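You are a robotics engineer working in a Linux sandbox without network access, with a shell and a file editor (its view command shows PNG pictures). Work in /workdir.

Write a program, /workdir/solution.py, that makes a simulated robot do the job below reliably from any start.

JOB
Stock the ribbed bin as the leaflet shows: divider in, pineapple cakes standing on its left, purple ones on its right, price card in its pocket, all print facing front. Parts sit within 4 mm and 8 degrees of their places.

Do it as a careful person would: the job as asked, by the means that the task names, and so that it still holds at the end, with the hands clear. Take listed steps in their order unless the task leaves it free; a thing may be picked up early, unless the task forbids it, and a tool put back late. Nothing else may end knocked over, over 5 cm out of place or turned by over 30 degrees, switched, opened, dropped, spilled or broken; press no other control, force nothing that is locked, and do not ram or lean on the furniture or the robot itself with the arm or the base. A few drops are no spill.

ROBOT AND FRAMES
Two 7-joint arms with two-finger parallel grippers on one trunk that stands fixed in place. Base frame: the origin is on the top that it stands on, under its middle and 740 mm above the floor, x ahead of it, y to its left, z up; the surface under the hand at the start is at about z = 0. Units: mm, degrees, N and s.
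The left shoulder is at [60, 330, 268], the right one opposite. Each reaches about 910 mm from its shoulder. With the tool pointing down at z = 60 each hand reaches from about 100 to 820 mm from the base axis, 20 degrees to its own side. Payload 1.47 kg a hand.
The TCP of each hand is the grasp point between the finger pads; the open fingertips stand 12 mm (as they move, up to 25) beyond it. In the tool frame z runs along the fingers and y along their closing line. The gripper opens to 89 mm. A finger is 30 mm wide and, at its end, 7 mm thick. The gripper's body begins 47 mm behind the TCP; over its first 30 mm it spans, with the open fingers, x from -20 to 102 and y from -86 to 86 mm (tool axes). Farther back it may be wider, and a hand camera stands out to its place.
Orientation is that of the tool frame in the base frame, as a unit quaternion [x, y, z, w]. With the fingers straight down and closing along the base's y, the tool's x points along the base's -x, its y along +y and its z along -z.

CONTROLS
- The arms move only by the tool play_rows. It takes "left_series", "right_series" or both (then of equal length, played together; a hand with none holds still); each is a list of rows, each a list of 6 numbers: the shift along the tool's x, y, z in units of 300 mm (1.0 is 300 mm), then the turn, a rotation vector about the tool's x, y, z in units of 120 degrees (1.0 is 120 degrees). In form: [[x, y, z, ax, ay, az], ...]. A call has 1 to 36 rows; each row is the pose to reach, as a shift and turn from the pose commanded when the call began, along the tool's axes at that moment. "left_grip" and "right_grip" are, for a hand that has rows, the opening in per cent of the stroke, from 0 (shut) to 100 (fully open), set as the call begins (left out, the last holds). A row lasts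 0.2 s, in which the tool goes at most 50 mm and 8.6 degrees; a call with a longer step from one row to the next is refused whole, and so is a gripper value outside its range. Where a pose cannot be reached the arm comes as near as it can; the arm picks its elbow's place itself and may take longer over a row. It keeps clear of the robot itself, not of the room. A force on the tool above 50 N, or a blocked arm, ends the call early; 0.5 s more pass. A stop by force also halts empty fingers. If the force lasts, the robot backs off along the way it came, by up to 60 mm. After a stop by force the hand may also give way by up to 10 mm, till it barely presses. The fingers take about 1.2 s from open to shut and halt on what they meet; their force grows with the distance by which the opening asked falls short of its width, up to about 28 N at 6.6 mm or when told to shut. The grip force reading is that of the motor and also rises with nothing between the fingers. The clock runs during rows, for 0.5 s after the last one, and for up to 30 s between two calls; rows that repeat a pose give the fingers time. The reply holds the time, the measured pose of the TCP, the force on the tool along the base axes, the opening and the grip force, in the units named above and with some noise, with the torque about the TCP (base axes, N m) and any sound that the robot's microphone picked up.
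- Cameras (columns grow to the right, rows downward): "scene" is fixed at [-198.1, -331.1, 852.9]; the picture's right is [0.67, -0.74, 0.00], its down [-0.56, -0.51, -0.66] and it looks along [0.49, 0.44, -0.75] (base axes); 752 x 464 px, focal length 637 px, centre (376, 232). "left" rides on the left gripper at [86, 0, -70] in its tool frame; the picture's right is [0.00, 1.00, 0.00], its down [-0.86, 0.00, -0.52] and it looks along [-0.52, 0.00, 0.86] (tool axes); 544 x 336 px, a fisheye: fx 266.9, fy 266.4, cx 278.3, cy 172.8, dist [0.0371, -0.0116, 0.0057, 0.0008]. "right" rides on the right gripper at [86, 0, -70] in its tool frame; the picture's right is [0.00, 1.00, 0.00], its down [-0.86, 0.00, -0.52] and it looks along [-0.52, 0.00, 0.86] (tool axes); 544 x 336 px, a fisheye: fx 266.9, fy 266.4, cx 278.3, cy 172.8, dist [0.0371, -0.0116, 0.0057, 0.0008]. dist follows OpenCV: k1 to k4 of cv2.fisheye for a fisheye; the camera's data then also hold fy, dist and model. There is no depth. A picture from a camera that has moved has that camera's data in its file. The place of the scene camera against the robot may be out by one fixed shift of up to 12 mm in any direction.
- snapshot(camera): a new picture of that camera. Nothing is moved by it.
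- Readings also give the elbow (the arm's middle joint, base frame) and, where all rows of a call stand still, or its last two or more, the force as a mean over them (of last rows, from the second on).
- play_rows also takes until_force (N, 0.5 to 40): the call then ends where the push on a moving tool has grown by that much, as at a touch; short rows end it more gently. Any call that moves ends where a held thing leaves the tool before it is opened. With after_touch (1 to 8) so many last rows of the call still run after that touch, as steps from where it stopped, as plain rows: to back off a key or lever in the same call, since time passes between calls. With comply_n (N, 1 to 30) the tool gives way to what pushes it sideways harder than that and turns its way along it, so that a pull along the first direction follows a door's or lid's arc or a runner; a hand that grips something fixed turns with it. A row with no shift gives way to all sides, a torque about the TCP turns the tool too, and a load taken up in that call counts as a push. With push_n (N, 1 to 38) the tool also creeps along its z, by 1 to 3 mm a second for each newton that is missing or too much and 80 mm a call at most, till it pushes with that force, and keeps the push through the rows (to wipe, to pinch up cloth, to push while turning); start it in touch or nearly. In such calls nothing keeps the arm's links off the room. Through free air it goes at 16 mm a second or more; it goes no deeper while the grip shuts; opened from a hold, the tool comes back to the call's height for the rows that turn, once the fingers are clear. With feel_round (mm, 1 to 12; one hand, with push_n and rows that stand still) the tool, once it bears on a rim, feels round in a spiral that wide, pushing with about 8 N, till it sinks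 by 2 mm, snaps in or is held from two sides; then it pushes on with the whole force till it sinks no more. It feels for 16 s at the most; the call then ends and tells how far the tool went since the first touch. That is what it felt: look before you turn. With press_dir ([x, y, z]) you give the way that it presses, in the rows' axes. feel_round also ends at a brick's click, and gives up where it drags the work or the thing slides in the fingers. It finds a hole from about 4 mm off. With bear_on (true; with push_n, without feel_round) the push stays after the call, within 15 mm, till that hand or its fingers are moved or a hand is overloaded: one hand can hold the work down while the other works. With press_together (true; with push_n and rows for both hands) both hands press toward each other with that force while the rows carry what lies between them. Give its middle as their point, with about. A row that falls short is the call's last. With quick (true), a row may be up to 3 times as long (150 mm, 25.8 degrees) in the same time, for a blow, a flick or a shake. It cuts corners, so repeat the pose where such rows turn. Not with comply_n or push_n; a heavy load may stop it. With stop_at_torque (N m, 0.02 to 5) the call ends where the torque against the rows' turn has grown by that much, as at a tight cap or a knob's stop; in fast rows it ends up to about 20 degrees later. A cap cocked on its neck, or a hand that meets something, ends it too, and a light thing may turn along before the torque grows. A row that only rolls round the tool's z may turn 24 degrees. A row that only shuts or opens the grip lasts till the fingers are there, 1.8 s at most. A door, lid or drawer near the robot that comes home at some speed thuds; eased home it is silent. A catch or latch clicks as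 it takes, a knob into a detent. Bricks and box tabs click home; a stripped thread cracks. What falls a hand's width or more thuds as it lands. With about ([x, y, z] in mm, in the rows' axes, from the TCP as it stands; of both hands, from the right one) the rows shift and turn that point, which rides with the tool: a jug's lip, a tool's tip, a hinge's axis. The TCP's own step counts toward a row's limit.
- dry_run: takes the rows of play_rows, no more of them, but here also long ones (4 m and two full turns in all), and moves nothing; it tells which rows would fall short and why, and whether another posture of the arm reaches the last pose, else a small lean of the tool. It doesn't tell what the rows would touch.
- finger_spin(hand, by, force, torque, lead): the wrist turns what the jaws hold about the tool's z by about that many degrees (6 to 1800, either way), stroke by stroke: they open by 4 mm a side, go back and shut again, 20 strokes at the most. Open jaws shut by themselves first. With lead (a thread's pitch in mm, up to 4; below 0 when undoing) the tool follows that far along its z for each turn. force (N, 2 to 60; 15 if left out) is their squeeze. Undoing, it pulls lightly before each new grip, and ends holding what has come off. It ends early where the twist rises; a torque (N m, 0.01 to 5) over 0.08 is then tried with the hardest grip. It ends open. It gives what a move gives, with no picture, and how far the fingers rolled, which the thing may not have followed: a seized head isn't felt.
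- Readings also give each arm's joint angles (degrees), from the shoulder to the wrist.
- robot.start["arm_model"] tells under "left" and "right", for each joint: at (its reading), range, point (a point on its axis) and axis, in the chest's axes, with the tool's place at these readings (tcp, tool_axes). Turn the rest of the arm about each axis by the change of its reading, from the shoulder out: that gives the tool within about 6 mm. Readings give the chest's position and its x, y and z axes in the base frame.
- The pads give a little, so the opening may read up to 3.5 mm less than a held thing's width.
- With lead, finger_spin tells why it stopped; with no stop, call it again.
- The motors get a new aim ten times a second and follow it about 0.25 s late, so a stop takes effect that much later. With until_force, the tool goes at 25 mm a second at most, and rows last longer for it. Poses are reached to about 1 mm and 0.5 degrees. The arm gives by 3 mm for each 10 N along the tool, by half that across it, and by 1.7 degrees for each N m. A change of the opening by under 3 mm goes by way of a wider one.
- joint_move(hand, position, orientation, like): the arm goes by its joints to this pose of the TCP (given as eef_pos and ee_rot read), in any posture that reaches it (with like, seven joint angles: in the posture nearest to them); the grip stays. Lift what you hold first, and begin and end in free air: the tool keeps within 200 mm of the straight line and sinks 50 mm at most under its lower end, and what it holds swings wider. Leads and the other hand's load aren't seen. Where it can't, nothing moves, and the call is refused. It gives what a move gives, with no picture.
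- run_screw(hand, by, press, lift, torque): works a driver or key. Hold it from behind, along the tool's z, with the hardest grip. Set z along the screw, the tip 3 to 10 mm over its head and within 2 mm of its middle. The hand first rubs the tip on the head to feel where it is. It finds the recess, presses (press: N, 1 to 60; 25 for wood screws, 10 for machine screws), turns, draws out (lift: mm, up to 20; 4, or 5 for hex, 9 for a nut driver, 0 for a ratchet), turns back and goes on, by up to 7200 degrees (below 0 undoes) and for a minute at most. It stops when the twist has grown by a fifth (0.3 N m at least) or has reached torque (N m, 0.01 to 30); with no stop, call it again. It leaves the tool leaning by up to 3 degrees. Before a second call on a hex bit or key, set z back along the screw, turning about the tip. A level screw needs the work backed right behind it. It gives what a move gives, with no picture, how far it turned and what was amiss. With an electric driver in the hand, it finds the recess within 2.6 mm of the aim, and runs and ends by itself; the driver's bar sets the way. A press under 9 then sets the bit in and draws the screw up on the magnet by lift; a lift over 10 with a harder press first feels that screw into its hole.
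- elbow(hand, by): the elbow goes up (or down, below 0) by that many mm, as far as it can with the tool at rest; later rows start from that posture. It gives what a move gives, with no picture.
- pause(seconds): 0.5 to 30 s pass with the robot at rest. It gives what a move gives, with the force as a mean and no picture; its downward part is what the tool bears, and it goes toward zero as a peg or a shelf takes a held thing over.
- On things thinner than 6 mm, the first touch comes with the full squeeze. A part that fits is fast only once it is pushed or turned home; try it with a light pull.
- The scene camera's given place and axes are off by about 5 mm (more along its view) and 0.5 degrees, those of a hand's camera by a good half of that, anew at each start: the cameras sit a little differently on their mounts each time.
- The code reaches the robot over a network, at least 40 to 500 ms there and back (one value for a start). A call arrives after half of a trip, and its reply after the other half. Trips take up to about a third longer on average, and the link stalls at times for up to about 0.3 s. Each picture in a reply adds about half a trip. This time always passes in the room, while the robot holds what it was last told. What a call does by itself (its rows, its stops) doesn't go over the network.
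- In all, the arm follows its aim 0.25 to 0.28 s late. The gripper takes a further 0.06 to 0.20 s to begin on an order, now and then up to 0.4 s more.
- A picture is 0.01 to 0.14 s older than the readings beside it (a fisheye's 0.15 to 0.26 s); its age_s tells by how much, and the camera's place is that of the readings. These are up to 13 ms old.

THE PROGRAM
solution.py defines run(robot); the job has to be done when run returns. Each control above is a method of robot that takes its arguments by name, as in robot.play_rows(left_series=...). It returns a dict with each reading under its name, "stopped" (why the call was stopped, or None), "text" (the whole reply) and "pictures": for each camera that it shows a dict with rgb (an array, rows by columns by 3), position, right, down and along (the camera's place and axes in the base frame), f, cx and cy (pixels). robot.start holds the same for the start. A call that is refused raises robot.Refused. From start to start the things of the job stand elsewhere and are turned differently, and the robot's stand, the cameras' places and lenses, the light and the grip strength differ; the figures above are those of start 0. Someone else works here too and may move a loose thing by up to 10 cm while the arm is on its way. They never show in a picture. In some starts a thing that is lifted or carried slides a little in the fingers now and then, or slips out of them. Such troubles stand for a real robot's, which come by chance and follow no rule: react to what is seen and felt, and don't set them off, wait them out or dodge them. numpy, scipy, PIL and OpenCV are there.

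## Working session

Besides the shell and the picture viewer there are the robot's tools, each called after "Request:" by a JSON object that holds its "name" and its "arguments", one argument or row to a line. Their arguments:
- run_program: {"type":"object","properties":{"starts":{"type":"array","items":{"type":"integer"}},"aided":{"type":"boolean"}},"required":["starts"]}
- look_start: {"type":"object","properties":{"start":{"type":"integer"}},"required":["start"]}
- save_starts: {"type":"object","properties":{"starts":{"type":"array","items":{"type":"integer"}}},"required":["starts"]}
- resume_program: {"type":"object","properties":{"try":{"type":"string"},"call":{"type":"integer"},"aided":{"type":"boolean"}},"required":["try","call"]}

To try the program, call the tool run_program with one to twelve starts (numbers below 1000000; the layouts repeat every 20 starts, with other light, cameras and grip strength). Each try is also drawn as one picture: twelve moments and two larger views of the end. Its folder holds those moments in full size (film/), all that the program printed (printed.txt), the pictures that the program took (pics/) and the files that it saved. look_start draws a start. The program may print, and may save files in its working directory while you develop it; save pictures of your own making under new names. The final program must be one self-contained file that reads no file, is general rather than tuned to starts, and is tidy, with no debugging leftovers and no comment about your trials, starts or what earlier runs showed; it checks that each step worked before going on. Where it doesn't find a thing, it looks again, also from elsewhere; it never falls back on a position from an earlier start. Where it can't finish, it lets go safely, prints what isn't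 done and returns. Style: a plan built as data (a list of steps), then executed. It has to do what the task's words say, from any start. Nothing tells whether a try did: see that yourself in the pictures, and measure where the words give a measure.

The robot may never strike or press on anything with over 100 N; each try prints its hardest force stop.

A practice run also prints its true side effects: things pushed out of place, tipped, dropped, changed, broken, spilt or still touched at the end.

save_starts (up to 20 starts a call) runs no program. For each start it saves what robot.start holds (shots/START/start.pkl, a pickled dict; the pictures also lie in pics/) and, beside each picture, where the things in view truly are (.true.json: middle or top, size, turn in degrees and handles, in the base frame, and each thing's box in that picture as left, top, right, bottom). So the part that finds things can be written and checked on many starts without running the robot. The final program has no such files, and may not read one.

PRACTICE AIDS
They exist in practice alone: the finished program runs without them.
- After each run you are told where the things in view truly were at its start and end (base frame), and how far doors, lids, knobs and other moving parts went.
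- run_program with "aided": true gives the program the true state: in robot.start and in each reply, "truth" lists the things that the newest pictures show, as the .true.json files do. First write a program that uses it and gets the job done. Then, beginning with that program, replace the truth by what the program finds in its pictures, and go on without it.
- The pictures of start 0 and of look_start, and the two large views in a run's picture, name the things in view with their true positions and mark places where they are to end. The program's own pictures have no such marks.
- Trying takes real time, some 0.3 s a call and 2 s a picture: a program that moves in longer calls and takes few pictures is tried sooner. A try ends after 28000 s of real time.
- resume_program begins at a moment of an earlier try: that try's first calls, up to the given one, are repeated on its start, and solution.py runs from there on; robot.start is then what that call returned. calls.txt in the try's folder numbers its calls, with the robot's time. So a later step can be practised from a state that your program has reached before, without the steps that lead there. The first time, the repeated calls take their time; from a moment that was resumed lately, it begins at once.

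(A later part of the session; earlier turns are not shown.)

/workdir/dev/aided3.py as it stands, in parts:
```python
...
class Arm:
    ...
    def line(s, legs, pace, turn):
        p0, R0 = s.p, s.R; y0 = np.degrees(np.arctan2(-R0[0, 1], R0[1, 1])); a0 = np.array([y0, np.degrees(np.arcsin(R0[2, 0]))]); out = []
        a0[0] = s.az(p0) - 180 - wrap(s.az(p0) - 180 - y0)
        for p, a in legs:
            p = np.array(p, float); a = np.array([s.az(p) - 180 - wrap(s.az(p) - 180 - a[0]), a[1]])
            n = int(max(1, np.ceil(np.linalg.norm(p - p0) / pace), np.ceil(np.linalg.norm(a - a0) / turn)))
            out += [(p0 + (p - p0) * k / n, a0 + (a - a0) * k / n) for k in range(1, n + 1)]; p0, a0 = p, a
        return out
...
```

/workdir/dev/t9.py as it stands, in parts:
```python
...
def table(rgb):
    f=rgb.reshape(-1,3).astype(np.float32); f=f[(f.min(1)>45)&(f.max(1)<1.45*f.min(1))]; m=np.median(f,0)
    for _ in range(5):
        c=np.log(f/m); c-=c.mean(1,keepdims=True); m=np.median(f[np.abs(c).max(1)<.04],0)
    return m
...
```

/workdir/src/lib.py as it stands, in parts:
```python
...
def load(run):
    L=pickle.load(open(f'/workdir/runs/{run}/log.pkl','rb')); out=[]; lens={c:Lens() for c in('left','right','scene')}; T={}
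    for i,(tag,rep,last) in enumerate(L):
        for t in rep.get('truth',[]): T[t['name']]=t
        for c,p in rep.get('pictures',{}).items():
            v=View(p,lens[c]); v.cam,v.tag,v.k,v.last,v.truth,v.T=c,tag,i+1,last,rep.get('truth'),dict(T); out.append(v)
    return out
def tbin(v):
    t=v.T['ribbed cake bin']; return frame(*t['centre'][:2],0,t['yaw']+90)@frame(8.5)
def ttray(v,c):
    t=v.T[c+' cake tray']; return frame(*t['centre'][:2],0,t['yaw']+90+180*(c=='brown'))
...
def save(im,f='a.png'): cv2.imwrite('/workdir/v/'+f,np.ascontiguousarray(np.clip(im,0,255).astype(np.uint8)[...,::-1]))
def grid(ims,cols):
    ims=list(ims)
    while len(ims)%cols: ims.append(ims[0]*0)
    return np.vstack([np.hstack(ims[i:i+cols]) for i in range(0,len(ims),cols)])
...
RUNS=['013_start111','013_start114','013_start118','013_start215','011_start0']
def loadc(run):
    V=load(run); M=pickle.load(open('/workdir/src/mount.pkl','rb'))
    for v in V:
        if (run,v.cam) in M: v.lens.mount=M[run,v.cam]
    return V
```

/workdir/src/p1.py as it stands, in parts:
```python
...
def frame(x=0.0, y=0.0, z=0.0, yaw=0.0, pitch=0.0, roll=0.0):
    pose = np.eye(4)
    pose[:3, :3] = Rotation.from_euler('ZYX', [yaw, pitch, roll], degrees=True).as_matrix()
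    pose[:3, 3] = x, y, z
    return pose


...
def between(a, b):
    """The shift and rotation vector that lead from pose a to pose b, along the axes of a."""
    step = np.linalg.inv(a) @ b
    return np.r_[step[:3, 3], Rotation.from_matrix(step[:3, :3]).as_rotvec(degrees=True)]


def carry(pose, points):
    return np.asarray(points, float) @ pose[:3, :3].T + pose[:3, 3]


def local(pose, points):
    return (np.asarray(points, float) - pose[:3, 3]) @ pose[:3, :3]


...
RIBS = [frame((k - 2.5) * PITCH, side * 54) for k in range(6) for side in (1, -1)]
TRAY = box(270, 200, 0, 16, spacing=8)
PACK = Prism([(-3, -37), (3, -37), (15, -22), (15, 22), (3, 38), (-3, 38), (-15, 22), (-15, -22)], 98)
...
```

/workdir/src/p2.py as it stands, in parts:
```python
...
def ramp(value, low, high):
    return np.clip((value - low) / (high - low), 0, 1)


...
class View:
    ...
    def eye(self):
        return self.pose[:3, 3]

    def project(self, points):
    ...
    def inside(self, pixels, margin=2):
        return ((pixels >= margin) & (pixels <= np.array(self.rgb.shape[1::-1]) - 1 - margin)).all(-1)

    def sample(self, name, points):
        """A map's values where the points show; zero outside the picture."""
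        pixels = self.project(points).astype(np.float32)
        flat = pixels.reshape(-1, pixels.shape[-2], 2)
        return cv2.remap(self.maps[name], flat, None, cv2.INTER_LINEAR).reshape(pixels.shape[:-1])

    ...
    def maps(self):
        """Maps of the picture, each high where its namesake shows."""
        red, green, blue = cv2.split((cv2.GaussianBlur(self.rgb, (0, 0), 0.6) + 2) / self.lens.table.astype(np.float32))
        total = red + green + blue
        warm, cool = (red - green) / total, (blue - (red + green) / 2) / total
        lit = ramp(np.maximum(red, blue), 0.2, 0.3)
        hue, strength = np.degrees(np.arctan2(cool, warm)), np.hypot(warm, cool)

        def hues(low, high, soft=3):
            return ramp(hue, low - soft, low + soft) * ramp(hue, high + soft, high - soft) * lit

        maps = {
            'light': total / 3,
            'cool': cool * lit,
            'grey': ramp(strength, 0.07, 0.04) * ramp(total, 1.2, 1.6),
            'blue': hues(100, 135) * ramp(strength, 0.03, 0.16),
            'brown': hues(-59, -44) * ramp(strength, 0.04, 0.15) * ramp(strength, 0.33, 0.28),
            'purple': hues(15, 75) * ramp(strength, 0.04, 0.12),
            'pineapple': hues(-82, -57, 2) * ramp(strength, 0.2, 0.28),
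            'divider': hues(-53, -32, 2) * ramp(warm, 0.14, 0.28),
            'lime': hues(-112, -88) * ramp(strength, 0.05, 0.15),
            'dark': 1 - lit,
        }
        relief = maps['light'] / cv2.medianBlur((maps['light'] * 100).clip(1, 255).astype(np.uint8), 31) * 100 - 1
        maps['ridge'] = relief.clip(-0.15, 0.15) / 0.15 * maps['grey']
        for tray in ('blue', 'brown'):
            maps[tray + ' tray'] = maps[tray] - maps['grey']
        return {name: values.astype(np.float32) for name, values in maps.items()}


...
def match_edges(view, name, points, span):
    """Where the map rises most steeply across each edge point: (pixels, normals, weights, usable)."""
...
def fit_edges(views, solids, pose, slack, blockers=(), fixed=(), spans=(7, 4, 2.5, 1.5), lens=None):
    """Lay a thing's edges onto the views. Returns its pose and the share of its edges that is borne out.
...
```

View /workdir/v/a.png

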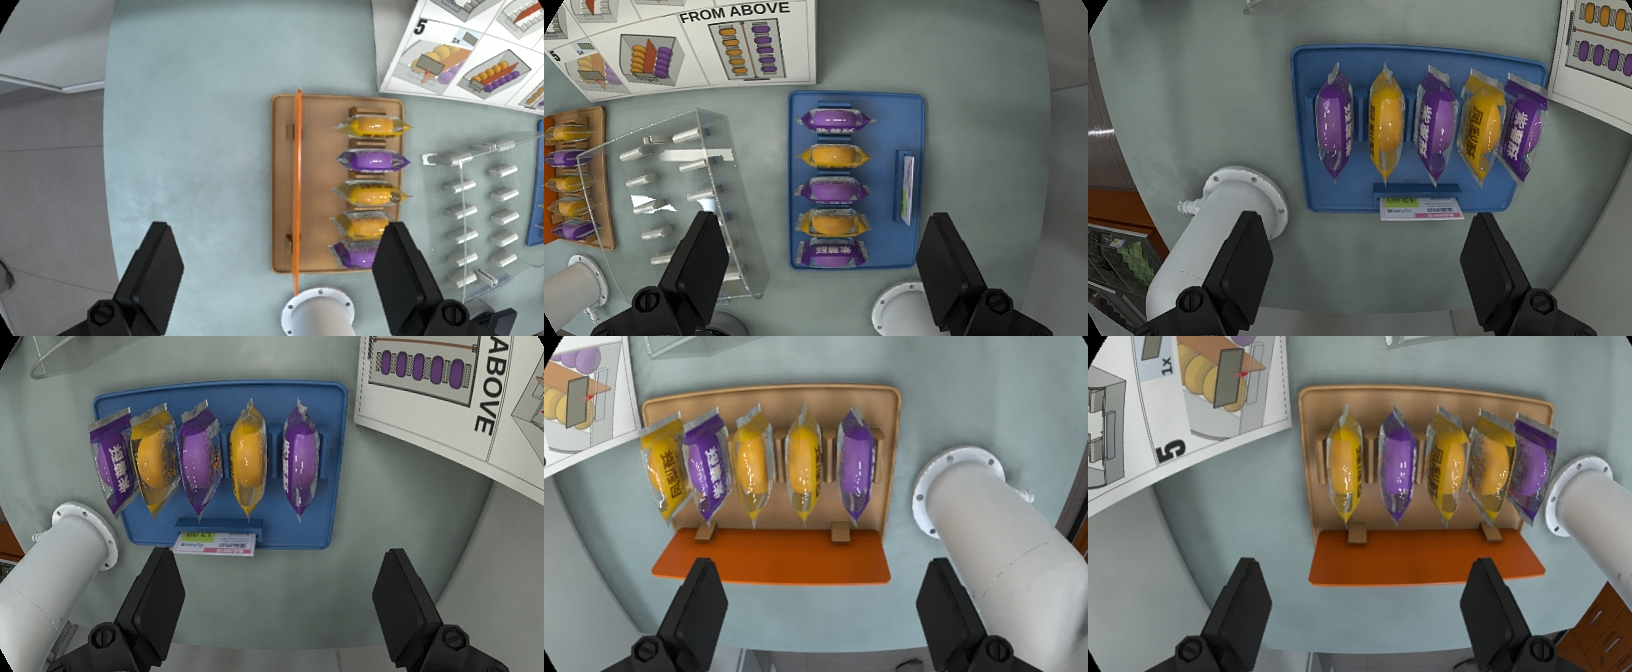

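```bash
cd /workdir/src; cat > t3.py <<'E'
exec(open('lib.py').read())
V=loadc('013_start111')
S=[v for v in V if v.k in (31,35,39,45,48,52,54,56,61,187,195,200)]
save(grid([v.picture['rgb'] for v in S],3))
E
python t3.py
```

```text
(no output)
```

View /workdir/v/a.png

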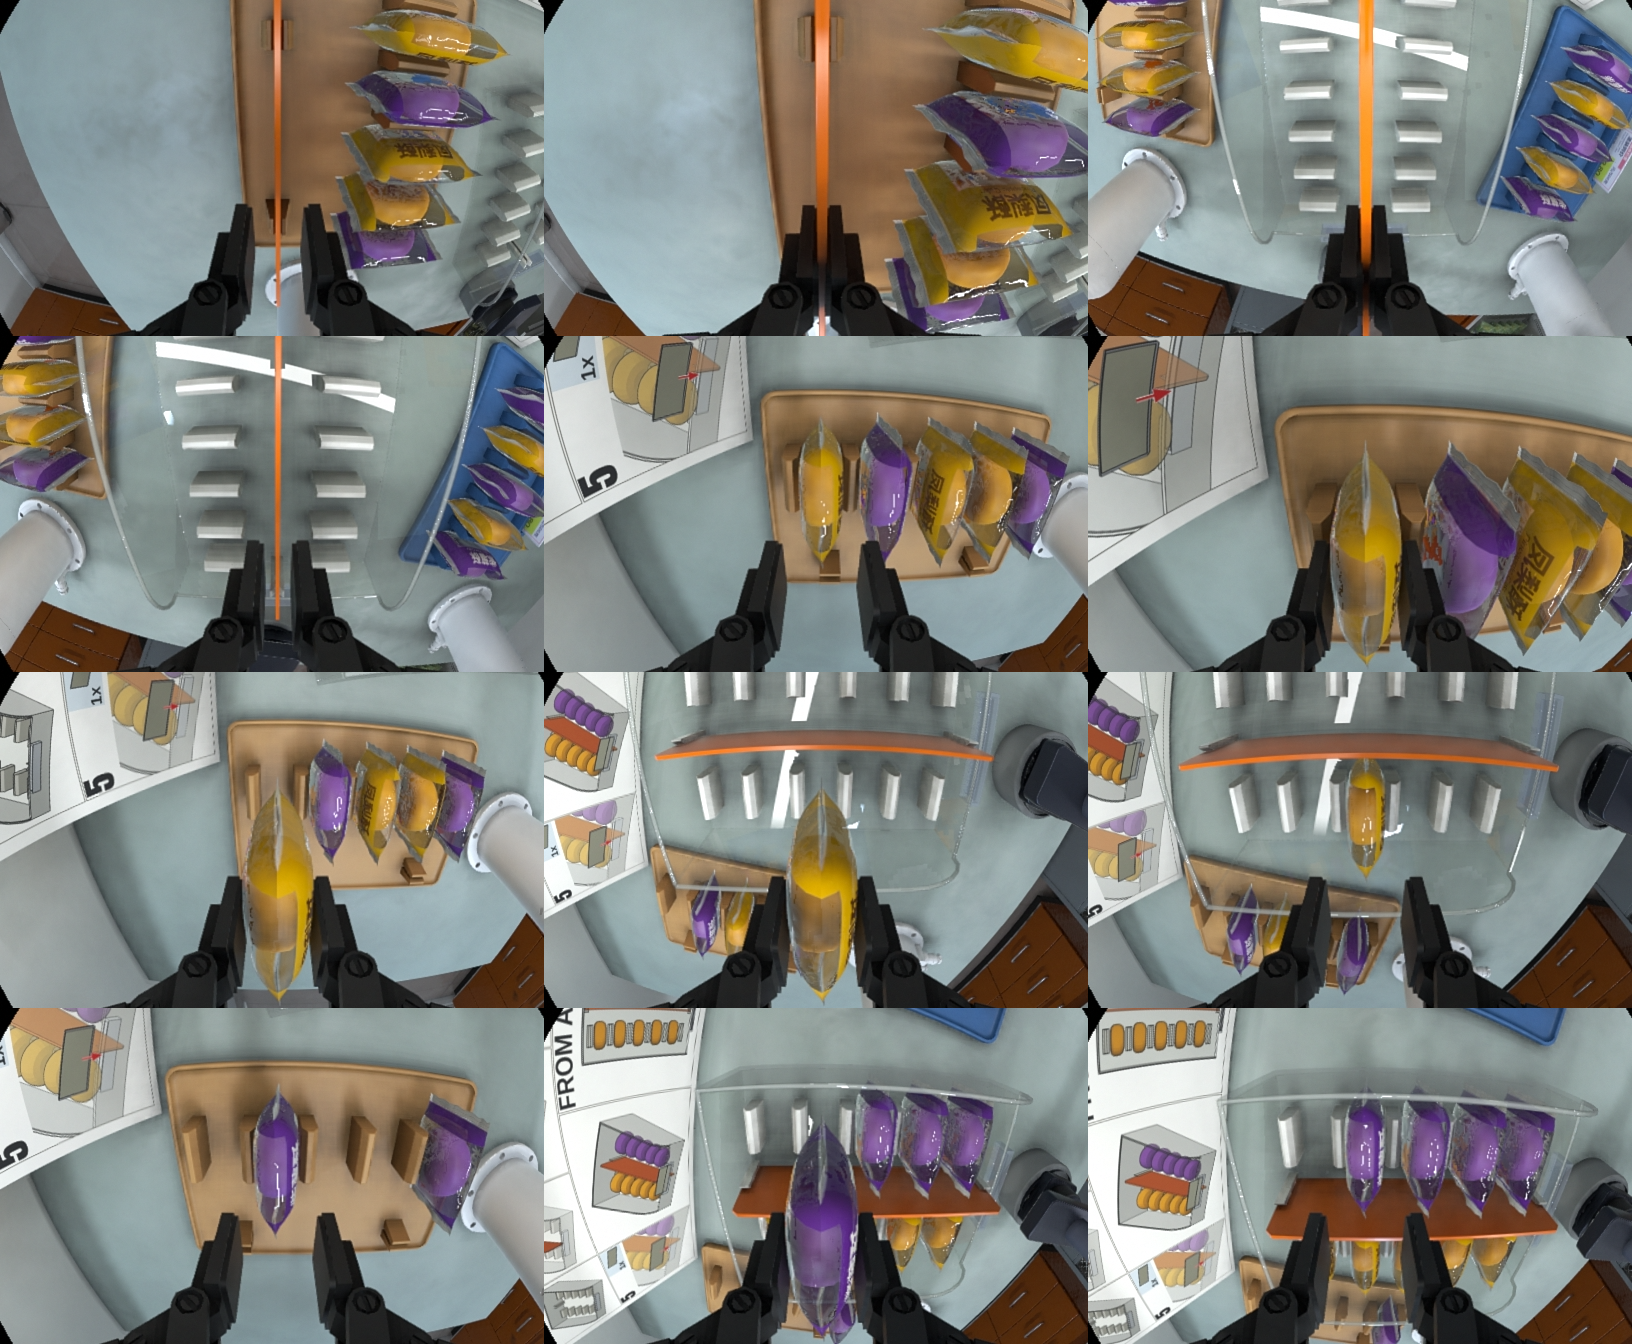

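```bash
cd /workdir/src; cat > t3.py <<'E'
exec(open('lib.py').read())
import json
# parts relative to the trays in all layouts
for s in range(20):
    T={}
    for f in glob.glob(f'/workdir/shots/{s}/**/*.true.json',recursive=True):
        d=json.load(open(f)); d=d if isinstance(d,list) else d.get('things',d)
        for t in d: T[(t['name'],tuple(np.round(np.array(t.get('centre',t.get('top')))/5)))]=t
    T=list(T.values()); out=[]
    for c in('brown','blue'):
        tr=[t for t in T if t['name']==c+' cake tray']
        if not tr: continue
        tr=tr[0]; P=frame(*tr['centre'][:2],0,tr['yaw']+90)
        L=np.array([local(P,t['centre']) for t in T if 'pack' in t['name']]); L=L[abs(L[:,1])<60]
        pl=[np.round(local(P,t['centre']),1).tolist() for t in T if ('divider' if c=='brown' else 'card') in t['name']]
        out.append((c,tr['yaw'],np.round(abs((L[:,0]+22)%44-22).max(),1),np.round([L[:,1].min(),L[:,1].max()],1).tolist(),pl))
    if s%4==0: print(s,out)
print([t for t in T if 'tray' in t['name']])
# tray dims
rows=[]
for run in RUNS:
    V=loadc(run)
    for v in V:
        if v.tag=='tray' or v.tag.startswith('lifted') or v.tag.startswith('hover'):
            c=min(('blue','brown'),key=lambda c:np.linalg.norm(ttray(v,c)[:2,3]-v.eye[:2])); P=ttray(v,c)
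            for ax,half,oth in((0,135,100),(1,100,135)):
                for sg in(1,-1):
                    t=np.arange(-oth+20,oth-20,6.); pts=np.zeros((len(t),3,3)); pts[:,:,ax]=sg*half; pts[:,:,1-ax]=t[:,None]; pts[:,:,2]=16
                    pts[:,1,1-ax]+=.1; pts[:,2,ax]-=sg*.1; W=carry(P,pts); W=W[v.inside(v.project(W[:,0]),6)]
                    if len(W)<8: continue
                    px,n,w,u=match_edges(v,c,W,6); ok=(w>.8)&u
                    if ok.sum()<8: continue
                    d=((px-v.project(W[:,0]))*n).sum(1)/(((v.project(W[:,2])-v.project(W[:,0]))*n).sum(1)*10)
                    e=local(P,v.eye); rows.append((c=='blue',ax,(half-sg*e[ax])/(e[2]-16),np.median(d[ok])))
R=np.array(rows)
for b in(0,1):
  for ax in(0,1):
    r=R[(R[:,0]==b)&(R[:,1]==ax)]
    print(b,ax,[ (lo,round(np.median(r[(r[:,2]>lo)&(r[:,2]<lo+.25),3]),1),round(np.std(r[(r[:,2]>lo)&(r[:,2]<lo+.25),3]),1)) for lo in np.arange(-.25,1.5,.25) if ((r[:,2]>lo)&(r[:,2]<lo+.25)).sum()>2])
E
python t3.py 2>&1 | sed 's/np.float64//g'
```

```text
0 [('blue', -90.0, (0.0), [35.0, 35.0], [[0.0, -65.0, 37.0]])]
4 [('brown', -87.0, (0.3), [-35.1, -34.4], [[0.5, 66.1, 52.0]]), ('blue', -91.0, (0.6), [34.2, 35.5], [[0.1, -65.0, 37.0]])]
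8 [('brown', -86.0, (0.4), [-35.2, -35.0], [[0.6, 66.1, 52.0]]), ('blue', -90.0, (0.0), [35.0, 35.0], [[0.0, -65.0, 37.0]])]
12 [('brown', -90.0, (0.0), [-35.0, -35.0], [[0.0, 66.0, 52.0]]), ('blue', -90.0, (0.0), [35.0, 35.0], [[0.0, -65.0, 37.0]])]
16 [('brown', -92.0, (0.3), [-35.0, -34.1], [[0.7, 66.1, 52.0]]), ('blue', -90.0, (0.0), [35.0, 35.0], [[0.0, -65.0, 37.0]])]
[{'name': 'blue cake tray', 'centre': [335.0, -280.0, 23.0], 'size': [200.0, 270.0, 46.0], 'yaw': -90.0, 'tilt': 0, 'foot_top_z': [0.0, 46.0], 'box': [-36, -55, 92, 138]}, {'name': 'brown cake tray', 'centre': [332.0, 291.0, 23.0], 'size': [200.0, 270.0, 46.0], 'yaw': -90.0, 'tilt': 0, 'foot_top_z': [0.0, 46.0], 'box': [222, -88, 407, 113]}]
0 0 [((0.0), (0.7), (0.5)), ((0.25), (1.5), (0.5)), ((0.5), (3.0), (0.8)), ((0.75), (3.3), (1.8)), ((1.0), (5.2), (0.8))]
0 1 [((-0.25), (-1.5), (0.4)), ((0.0), (1.1), (0.6)), ((0.25), (1.5), (0.8)), ((0.5), (2.3), (0.6)), ((0.75), (4.2), (1.1)), ((1.0), (5.0), (0.5))]
1 0 [((0.0), (0.7), (1.1)), ((0.25), (1.9), (1.1)), ((0.5), (2.6), (1.2)), ((0.75), (4.1), (2.4)), ((1.0), (5.3), (2.8))]
1 1 [((-0.25), (-0.5), (0.5)), ((0.0), (0.2), (0.7)), ((0.5), (3.9), (0.9)), ((0.75), (3.6), (0.8)), ((1.0), (4.4), (0.7))]
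```

```bash
cd /workdir/src; sed -i 's/TRAY = box(270, 200, 0, 16, spacing=8)/TRAY = box(269.6, 199.6, 0, 11, spacing=8)/' p1.py; cat > t3.py <<'E'
exec(open('lib.py').read())
ims=[]
for run in ('013_start114','013_start118','013_start215'):
    V=loadc(run); C=[v for v in V if v.tag=='cal']
    ims+=[v.picture['rgb'] for v in (C[0],C[1],C[3])]
    print(run,[(v.cam,v.picture.get('age_s'),round(v.last['time'],1)) for v in C], C[0].picture.keys())
save(grid(ims,3))
E
python t3.py
```

```text
013_start114 [('right', 0.229, 16.7), ('right', 0.222, 20.2), ('right', 0.23, 24.5), ('left', 0.23, 33.9), ('left', 0.215, 38.1), ('left', 0.206, 41.0)] dict_keys(['position', 'right', 'down', 'along', 'f', 'cx', 'cy', 'fy', 'dist', 'model', 'age_s', 'rgb'])
013_start118 [('right', 0.226, 16.8), ('right', 0.213, 20.2), ('right', 0.206, 24.3), ('left', 0.184, 33.2), ('left', 0.21, 37.3), ('left', 0.184, 40.1)] dict_keys(['position', 'right', 'down', 'along', 'f', 'cx', 'cy', 'fy', 'dist', 'model', 'age_s', 'rgb'])
013_start215 [('right', 0.199, 19.9), ('right', 0.221, 23.7), ('right', 0.213, 28.1), ('left', 0.207, 39.0), ('left', 0.212, 43.3), ('left', 0.212, 46.4)] dict_keys(['position', 'right', 'down', 'along', 'f', 'cx', 'cy', 'fy', 'dist', 'model', 'age_s', 'rgb'])
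```

View /workdir/v/a.png

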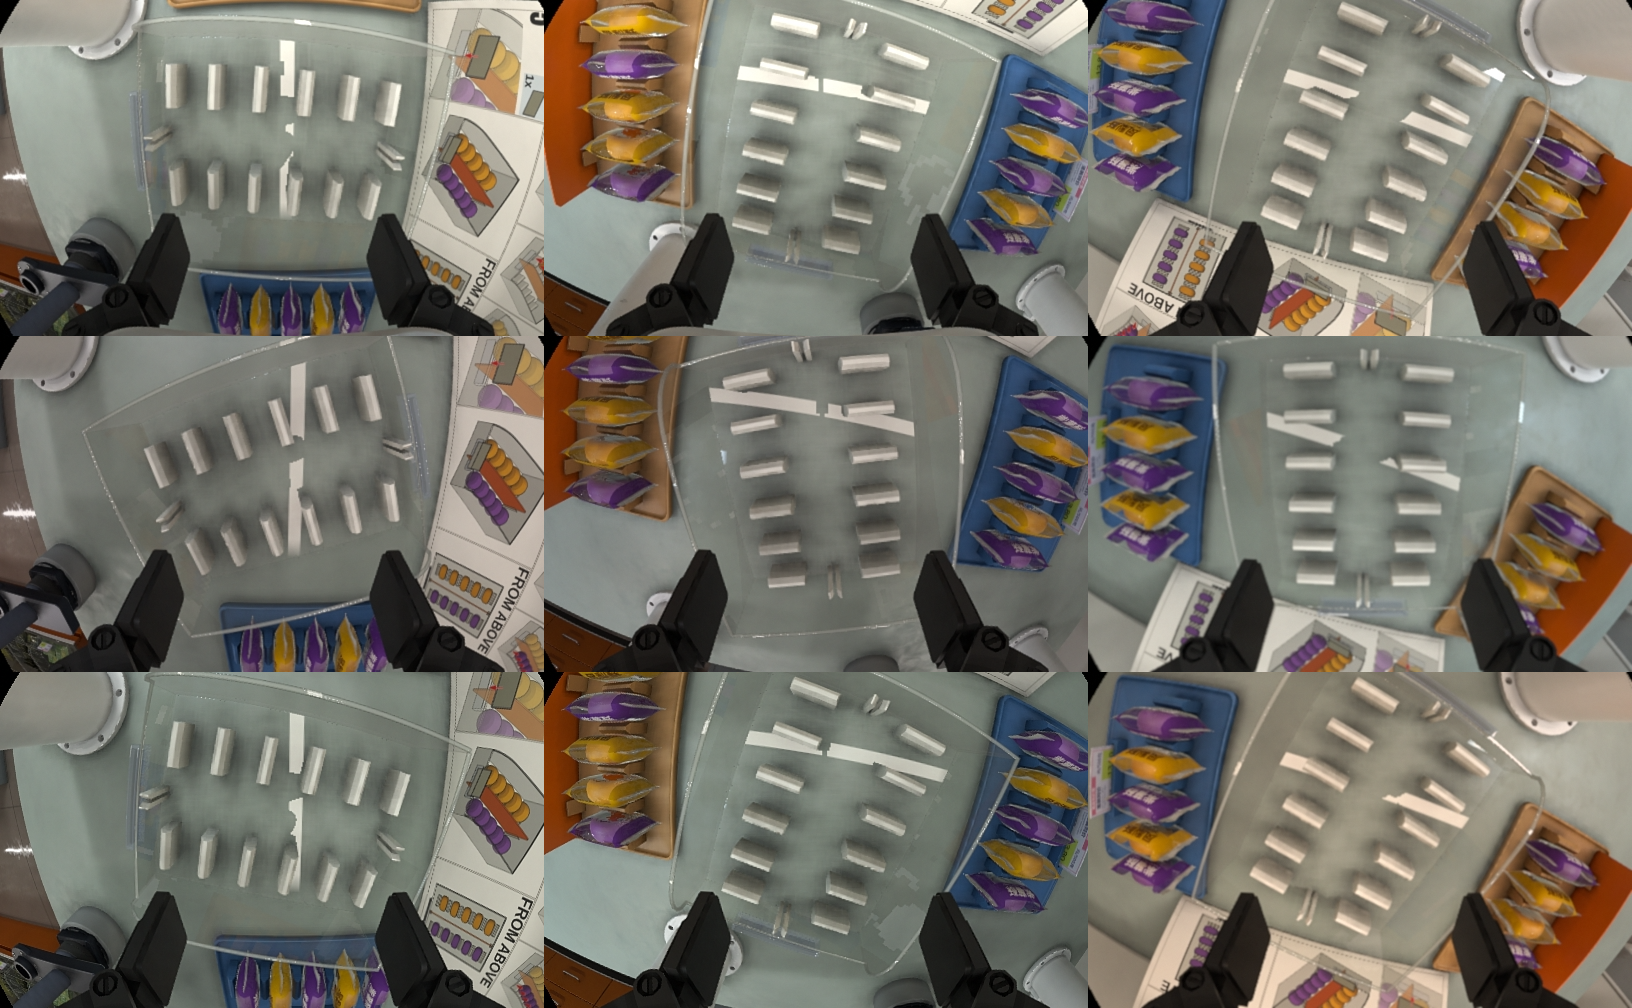

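```bash
cd /workdir/src; cat > t3.py <<'E'
exec(open('lib.py').read())
def pocket(v,pose):
    ys=np.linspace(-40,40,17)
    def c(x,z,ys=ys): 
        P=carry(pose,[(x,y,z) for y in ys]); return np.median(v.sample('cool',P)) if v.inside(v.project(P)).mean()>.8 else np.nan
    return np.mean([c(x,54) for x in(-142,-139,-136)])-max(c(-160,54),c(-139,54,np.r_[-75:-55:3,55:75:3]))
for run in RUNS:
    V=loadc(run); C=[v for v in V if v.tag in('cal','over')]
    print(run,np.round([pocket(v,tbin(v)) for v in C],3),np.round([pocket(v,tbin(v)@frame(yaw=180)) for v in C],3))
for run in RUNS[:3]:
    V=loadc(run); C=[v for v in V if v.tag in('cal',)]
    for v in C:
        T=frame(*v.last[v.cam+'_eef_pos']); T[:3,:3]=Rotation.from_quat(v.last[v.cam+'_ee_rot']).as_matrix()
        p,s=fit_edges([v],RIB_EDGES,tbin(v),(5,5,5,.3,.3,3),RIB_BLOCKS,spans=(5,4,3,2,1.5))
        print(run,v.cam,np.round(between(T,v.nominal),2),np.round(between(tbin(v),p),1),round(s,2))
E
python t3.py
```

```text
013_start111 [0.021 0.001 0.021 0.02    nan   nan 0.022 0.021] [-0.002 -0.003 -0.003    nan  0.003  0.005    nan -0.005]
013_start114 [-0.004  0.019  0.023  0.021    nan    nan  0.019  0.021] [-0.001  0.001 -0.003    nan -0.001  0.001    nan -0.004]
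013_start118 [0.022 0.022 0.025   nan 0.03  0.028   nan 0.024] [-0.002  0.002 -0.004 -0.       nan    nan -0.003 -0.009]
013_start215 [-0.     0.02   0.021  0.019    nan    nan  0.019  0.021] [-0.005 -0.002 -0.005    nan  0.004  0.004    nan -0.002]
011_start0 [0.006 0.016 0.023 0.021   nan   nan 0.021 0.021] [-0.002  0.006 -0.004    nan -0.002 -0.004    nan -0.004]
013_start111 right [ 86.09  -0.11 -70.14 -24.5  -24.56  87.46] [-0.3 -0.8  0.2  0.   0.  -0.7] 0.88
013_start111 right [ 86.66   0.22 -70.37 -24.43 -24.38  87.58] [-0.2 -0.9  0.  -0.1 -0.  -0.7] 0.91
013_start111 right [ 8.628e+01 -7.000e-02 -7.025e+01 -2.436e+01 -2.452e+01  8.752e+01] [-0.2 -0.1 -0.2  0.  -0.1 -0.7] 0.9
013_start111 left [ 85.78  -0.11 -69.33 -24.17 -24.33  87.29] [-0.2 -0.1 -0.5 -0.2  0.  -0.2] 0.91
013_start111 left [ 86.57  -0.47 -69.7  -24.4  -24.37  87.49] [-0.3 -0.1  0.3 -0.   0.1 -0.4] 0.88
013_start111 left [ 8.593e+01 -5.000e-02 -6.935e+01 -2.424e+01 -2.444e+01  8.745e+01] [-0.3  0.2  0.  -0.  -0.  -0.4] 0.88
013_start114 right [ 86.39  -0.39 -71.03 -24.21 -24.24  87.56] [0.6 2.8 0.4 0.3 0.1 0.2] 0.82
013_start114 right [ 86.37   0.19 -70.58 -24.44 -24.34  87.53] [ 0.3 -2.1 -0.4 -0.   0.2  0.1] 0.83
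013_start114 right [ 86.5   -0.26 -70.57 -24.39 -24.5   87.57] [ 0.7  1.6 -0.5 -0.2 -0.3  0.1] 0.82
013_start114 left [ 85.81   0.19 -69.45 -24.24 -24.59  87.49] [ 0.   0.3  0.1 -0.2  0.1  0.5] 0.88
013_start114 left [ 86.46  -0.47 -68.97 -24.42 -24.39  87.46] [ 0.1 -0.   0.1 -0.2  0.1  0.3] 0.87
013_start114 left [ 85.57  -0.49 -69.02 -24.31 -24.38  87.49] [ 0.1  1.3 -0.1  0.2  0.   0.4] 0.81
013_start118 right [ 86.31  -0.41 -70.51 -24.52 -24.36  87.52] [ 1.   0.5  0.1  0.  -0.  -0.3] 0.87
013_start118 right [ 86.27   0.09 -70.43 -24.58 -24.33  87.65] [ 1.   0.1  0.2  0.1 -0.  -0.3] 0.89
013_start118 right [ 86.61  -0.11 -69.99 -24.41 -24.51  87.49] [ 1.   0.3 -0.3 -0.1  0.  -0.4] 0.85
013_start118 left [ 85.89  -0.14 -69.04 -24.38 -24.47  87.48] [ 0.8  0.6 -0.3  0.2  0.   0.2] 0.87
013_start118 left [ 86.22   0.11 -69.07 -24.44 -24.43  87.5 ] [ 1.   0.6 -0.1  0.1 -0.3  0. ] 0.83
013_start118 left [ 86.15  -0.18 -69.23 -24.41 -24.3   87.6 ] [ 0.9  0.4  0.2 -0.   0.   0.1] 0.82
```

```bash
cd /workdir/src; cat >> lib.py <<'E'
def tpart(t):
    return frame(*t['centre'],t['yaw']+90)
def tpacks(v,kind='pack'):
    return [t for t in (v.truth or []) if kind in t['name'] and 'pack' in t['name']]
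def chroma(v):
    red, green, blue = cv2.split((cv2.GaussianBlur(v.rgb, (0, 0), 0.6) + 2) / v.lens.table.astype(np.float32))
    total = red + green + blue
    warm, cool = (red - green) / total, (blue - (red + green) / 2) / total
    return np.degrees(np.arctan2(cool, warm)), np.hypot(warm, cool), total/3
E
cat > t3.py <<'E'
exec(open('lib.py').read())
ims=[]
for run in RUNS:
    V=loadc(run)
    for cam in('left','right'):
        H=np.zeros((3,300,320),np.float32)
        for v in V:
            if v.cam!=cam: continue
            h,s,l=chroma(v)
            def add(k,P):
                px=v.project(P); px=px[v.inside(px)].round().astype(int); ok=l[px[:,1],px[:,0]]>.2
                a,b=h[px[ok,1],px[ok,0]],s[px[ok,1],px[ok,0]]
                H[k]+=np.histogram2d(b,a,(300,320),((0,.6),(-100,-20)))[0]
            if v.tag in('hover pineapple','placed pineapple'):
                tcp=np.array(v.last[cam+'_eef_pos']); t=min(tpacks(v),key=lambda t:np.linalg.norm(np.array(t['centre'])-tcp))
                add(1,carry(tpart(t),np.random.uniform(-1,1,(1500,3))*[8,34,20]))
            if v.tag.startswith('lifted') and cam=='left' or v.tag=='over':
                add(2,carry(ttray(v,'brown'),np.random.uniform(-1,1,(1500,3))*[130,8,0]+[0,88,8]))
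            if v.tag.startswith('placed'):
                add(0,carry(tbin(v),np.random.uniform(-1,1,(1500,3))*[110,0,6]+[0,0,84]))
        H=np.array([cv2.GaussianBlur(x,(0,0),2) for x in H]); im=np.sqrt(H/H.max((1,2),keepdims=True).clip(1e-6)).transpose(1,2,0)*255
        im=np.ascontiguousarray(im)
        for a in range(-100,-20,10): cv2.line(im,((a+100)*4,0),((a+100)*4,300),(60,60,60)); cv2.putText(im,str(a),((a+100)*4,12),0,.35,(255,255,255))
        for b in range(1,6): cv2.line(im,(0,b*50),(320,b*50),(60,60,60)); cv2.putText(im,str(b/10),(0,b*50),0,.35,(255,255,255))
        ims.append(im)
save(grid(ims,5))
E
python t3.py
```

```text
(no output)
```

View /workdir/v/a.png

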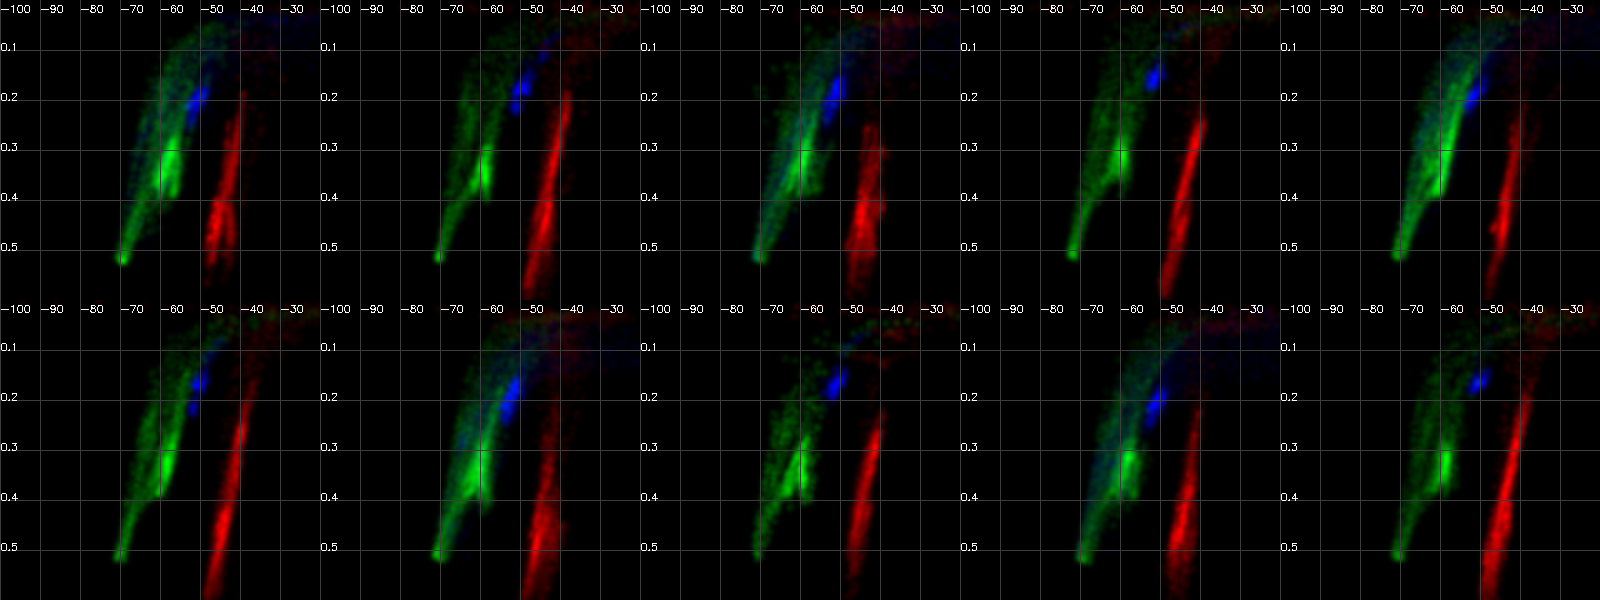

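```bash
cd /workdir/src; python - <<'E'
s=open('p2.py').read()
s=s.replace("""        hue, strength = np.degrees(np.arctan2(cool, warm)), np.hypot(warm, cool)
""","""        strength = np.hypot(warm, cool)
        hue = np.degrees(np.arctan2(cool, warm)) + 28 * strength
""")
a=s.index("            'blue': hues"); b=s.index("            'dark': 1 - lit")
s=s[:a]+"""            'blue': hues(103, 142) * ramp(strength, 0.03, 0.16),
            'brown': hues(-53, -39) * ramp(strength, 0.04, 0.15) * ramp(strength, 0.31, 0.26),
            'purple': hues(18, 80) * ramp(strength, 0.04, 0.12),
            'pineapple': hues(-72, -42, 2) * ramp(strength - 0.014 * (hue + 47), 0.22, 0.28) * ramp(strength, 0.08, 0.14),
            'divider': hues(-41, -24, 2) * ramp(warm, 0.14, 0.28),
            'lime': hues(-108, -84) * ramp(strength, 0.05, 0.15),
"""+s[b:]
open('p2.py','w').write(s)
E
cat > t3.py <<'E'
exec(open('lib.py').read())
def wrapper(ys,angles,T=13.5,p=2.6,L=45,H=35.5,H2=36):
    a=np.radians(angles)
    return np.array([(-T*(1-(abs(y)/L)**p)*np.cos(t),y,(H+(H2-H)*(abs(y)/42)**2)*np.sin(t)) for y in ys for t in a])
def parts(T=13.5,p=2.6,L=45,H=35.5,H2=36,R=28.5,C=11,b0=32,b1=42):
    k=dict(T=T,p=p,L=L,H=H,H2=H2); a=np.radians(np.arange(0,360,15))
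    cake=np.array([(x,r*np.cos(t),r*np.sin(t)) for x,r in((-C,R-7),(-C/2,R),(C/2,R),(C,R-7)) for t in a])
    return [cake,wrapper((b0,(b0+b1)/2,b1),np.arange(0,360,30),**k),wrapper((-b0,-(b0+b1)/2,-b1),np.arange(0,360,30),**k),wrapper(np.linspace(-b0,b0,7),np.linspace(8,90,5),**k)]
def hulls(v,pose,P): return [cv2.convexHull(np.int32(v.project(carry(pose,p))*16)) for p in P]
if __name__=='__main__':
  V=loadc('013_start111'); ims=[]
  for k in(48,52,61,116,151,187,200,9):
    v=[v for v in V if v.k==k][0]; tcp=np.array(v.last[v.cam+'_eef_pos']); t=min(tpacks(v),key=lambda t:np.linalg.norm(np.array(t['centre'])-tcp)); kind=t['name'].split()[0]
    if k==9: t=max(tpacks(v,'pineapple'),key=lambda t:t['centre'][0]-abs(t['centre'][1]-tcp[1])); kind='pineapple'
    sc=2.5 if k!=52 else 1.6; c=v.project(np.array([t['centre']]))[0]*sc
    for im in(v.picture['rgb'],np.dstack([v.maps[kind]*255]*3).astype(np.uint8)):
        im=cv2.resize(im,None,fx=sc,fy=sc,interpolation=cv2.INTER_CUBIC)
        for h in hulls(v,tpart(t),parts()): cv2.polylines(im,[np.int32((h+8)*sc-8)],True,(0,255,0),1,cv2.LINE_AA,4)
        ims.append(cv2.getRectSubPix(im,(200,440),tuple(c)))
  save(grid(ims,8))
E
python t3.py
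```

```text
(no output)
```

View /workdir/v/a.png

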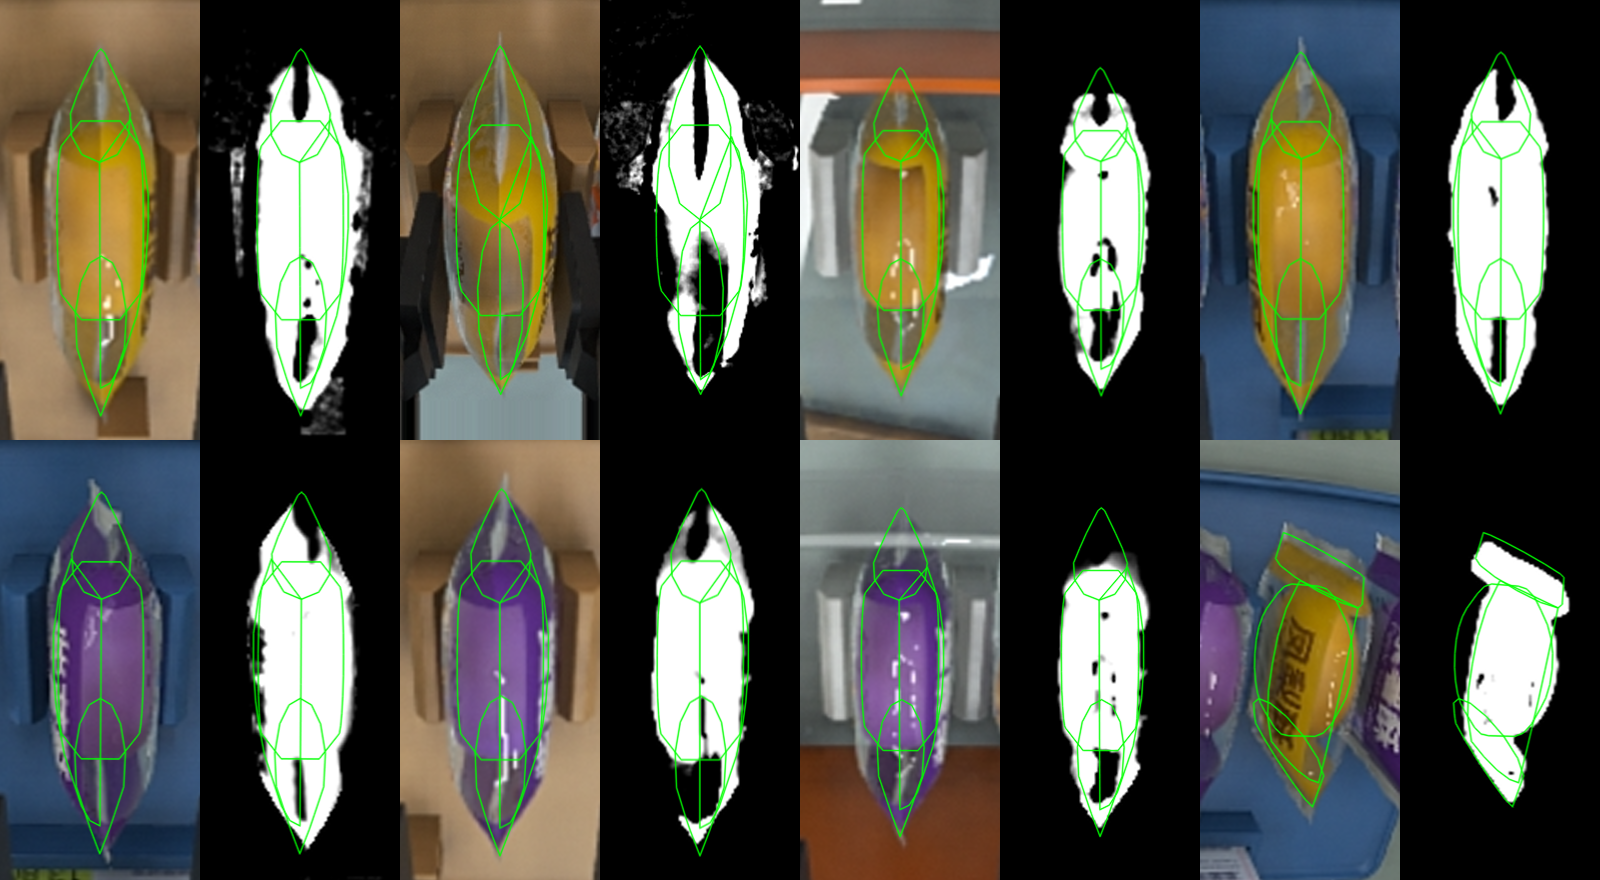

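```bash
cd /workdir/src; python - <<'E'
s=open('p2.py').read()
s=s.replace("""            'cool': cool * lit,
""","""            'cool': cool * lit,
            'vivid': strength * total,
""")
open('p2.py','w').write(s)
E
cat > t4.py <<'E'
exec(open('lib.py').read())
def band(T=14.5):
    return np.array([(-T*(1-(abs(y)/45)**2.6)*np.sqrt(1-(z/37)**2),y,z) for y in np.arange(-22,22.1,1) for z in np.arange(12,26.1,1)])
B=band(); rows=[]; ims=[]
for run in RUNS:
    V=loadc(run)
    for v in V:
        if v.tag!='tray': continue
        for t in tpacks(v):
            if abs(t['centre'][1]-v.eye[1])>130: continue
            for back in(0,1):
                P=tpart(t)@frame(yaw=180*back); e=local(P,v.eye)
                if e[0]>10: continue
                W=carry(P,B); l=v.sample('light',W); q=np.percentile(l,[15,50,85])
                g=l.reshape(45,15)[:,3:-3]; d=abs(g[2:]-g[:-2]).mean()/q[1]; d2=np.median(abs(g[2:]-g[:-2]))/q[1]
                rows.append(('purple' in t['name'],back,-e[0],(q[2]-q[0])/q[1],d,d2))
                if run in RUNS[1:3]:
                    G=np.array([[(-14.5*(1-(abs(y)/45)**2.6)*np.sqrt(1-(z/37)**2),y,z) for y in np.arange(40,-40,-.5)] for z in np.arange(36,-10,-.5)])
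                    im=cv2.remap(v.picture['rgb'],v.project(carry(P,G)).astype(np.float32),None,cv2.INTER_LINEAR); cv2.rectangle(im,(36,20),(124,48),(0,255,0)); cv2.putText(im,'%d %d'%(back,-e[0]),(2,88),0,.4,(255,255,255)); ims.append(im)
R=np.array(rows)
for k in(0,1):
  for lo,hi in((-10,15),(15,45),(45,90),(90,200)):
    print(k,lo,hi,end=' ')
    for b in(0,1):
        r=R[(R[:,0]==k)&(R[:,1]==b)&(R[:,2]>lo)&(R[:,2]<=hi)]
        print('|',len(r),*[np.round([r[:,j].min(),r[:,j].max()],2) for j in(3,4,5) if len(r)],end='')
    print()
save(grid(ims,10))
E
python t4.py
```

```text
0 -10 15 | 4 [0.32 0.45] [0.08 0.13] [0.05 0.1 ]| 0
0 15 45 | 11 [0.3  0.46] [0.09 0.16] [0.08 0.14]| 5 [0.2  0.38] [0.02 0.04] [0.02 0.03]
0 45 90 | 5 [0.31 0.48] [0.09 0.15] [0.07 0.11]| 5 [0.16 0.26] [0.02 0.02] [0.01 0.02]
0 90 200 | 10 [0.33 0.58] [0.1  0.19] [0.08 0.16]| 10 [0.26 0.48] [0.03 0.04] [0.02 0.03]
1 -10 15 | 1 [0.55 0.55] [0.13 0.13] [0.09 0.09]| 0
1 15 45 | 9 [0.37 0.69] [0.09 0.18] [0.06 0.13]| 10 [0.11 0.17] [0.01 0.03] [0.01 0.03]
1 45 90 | 5 [0.38 0.57] [0.13 0.17] [0.09 0.12]| 5 [0.26 0.44] [0.03 0.05] [0.02 0.04]
1 90 200 | 15 [0.37 0.74] [0.11 0.18] [0.08 0.14]| 5 [0.29 0.43] [0.03 0.04] [0.03 0.03]
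```

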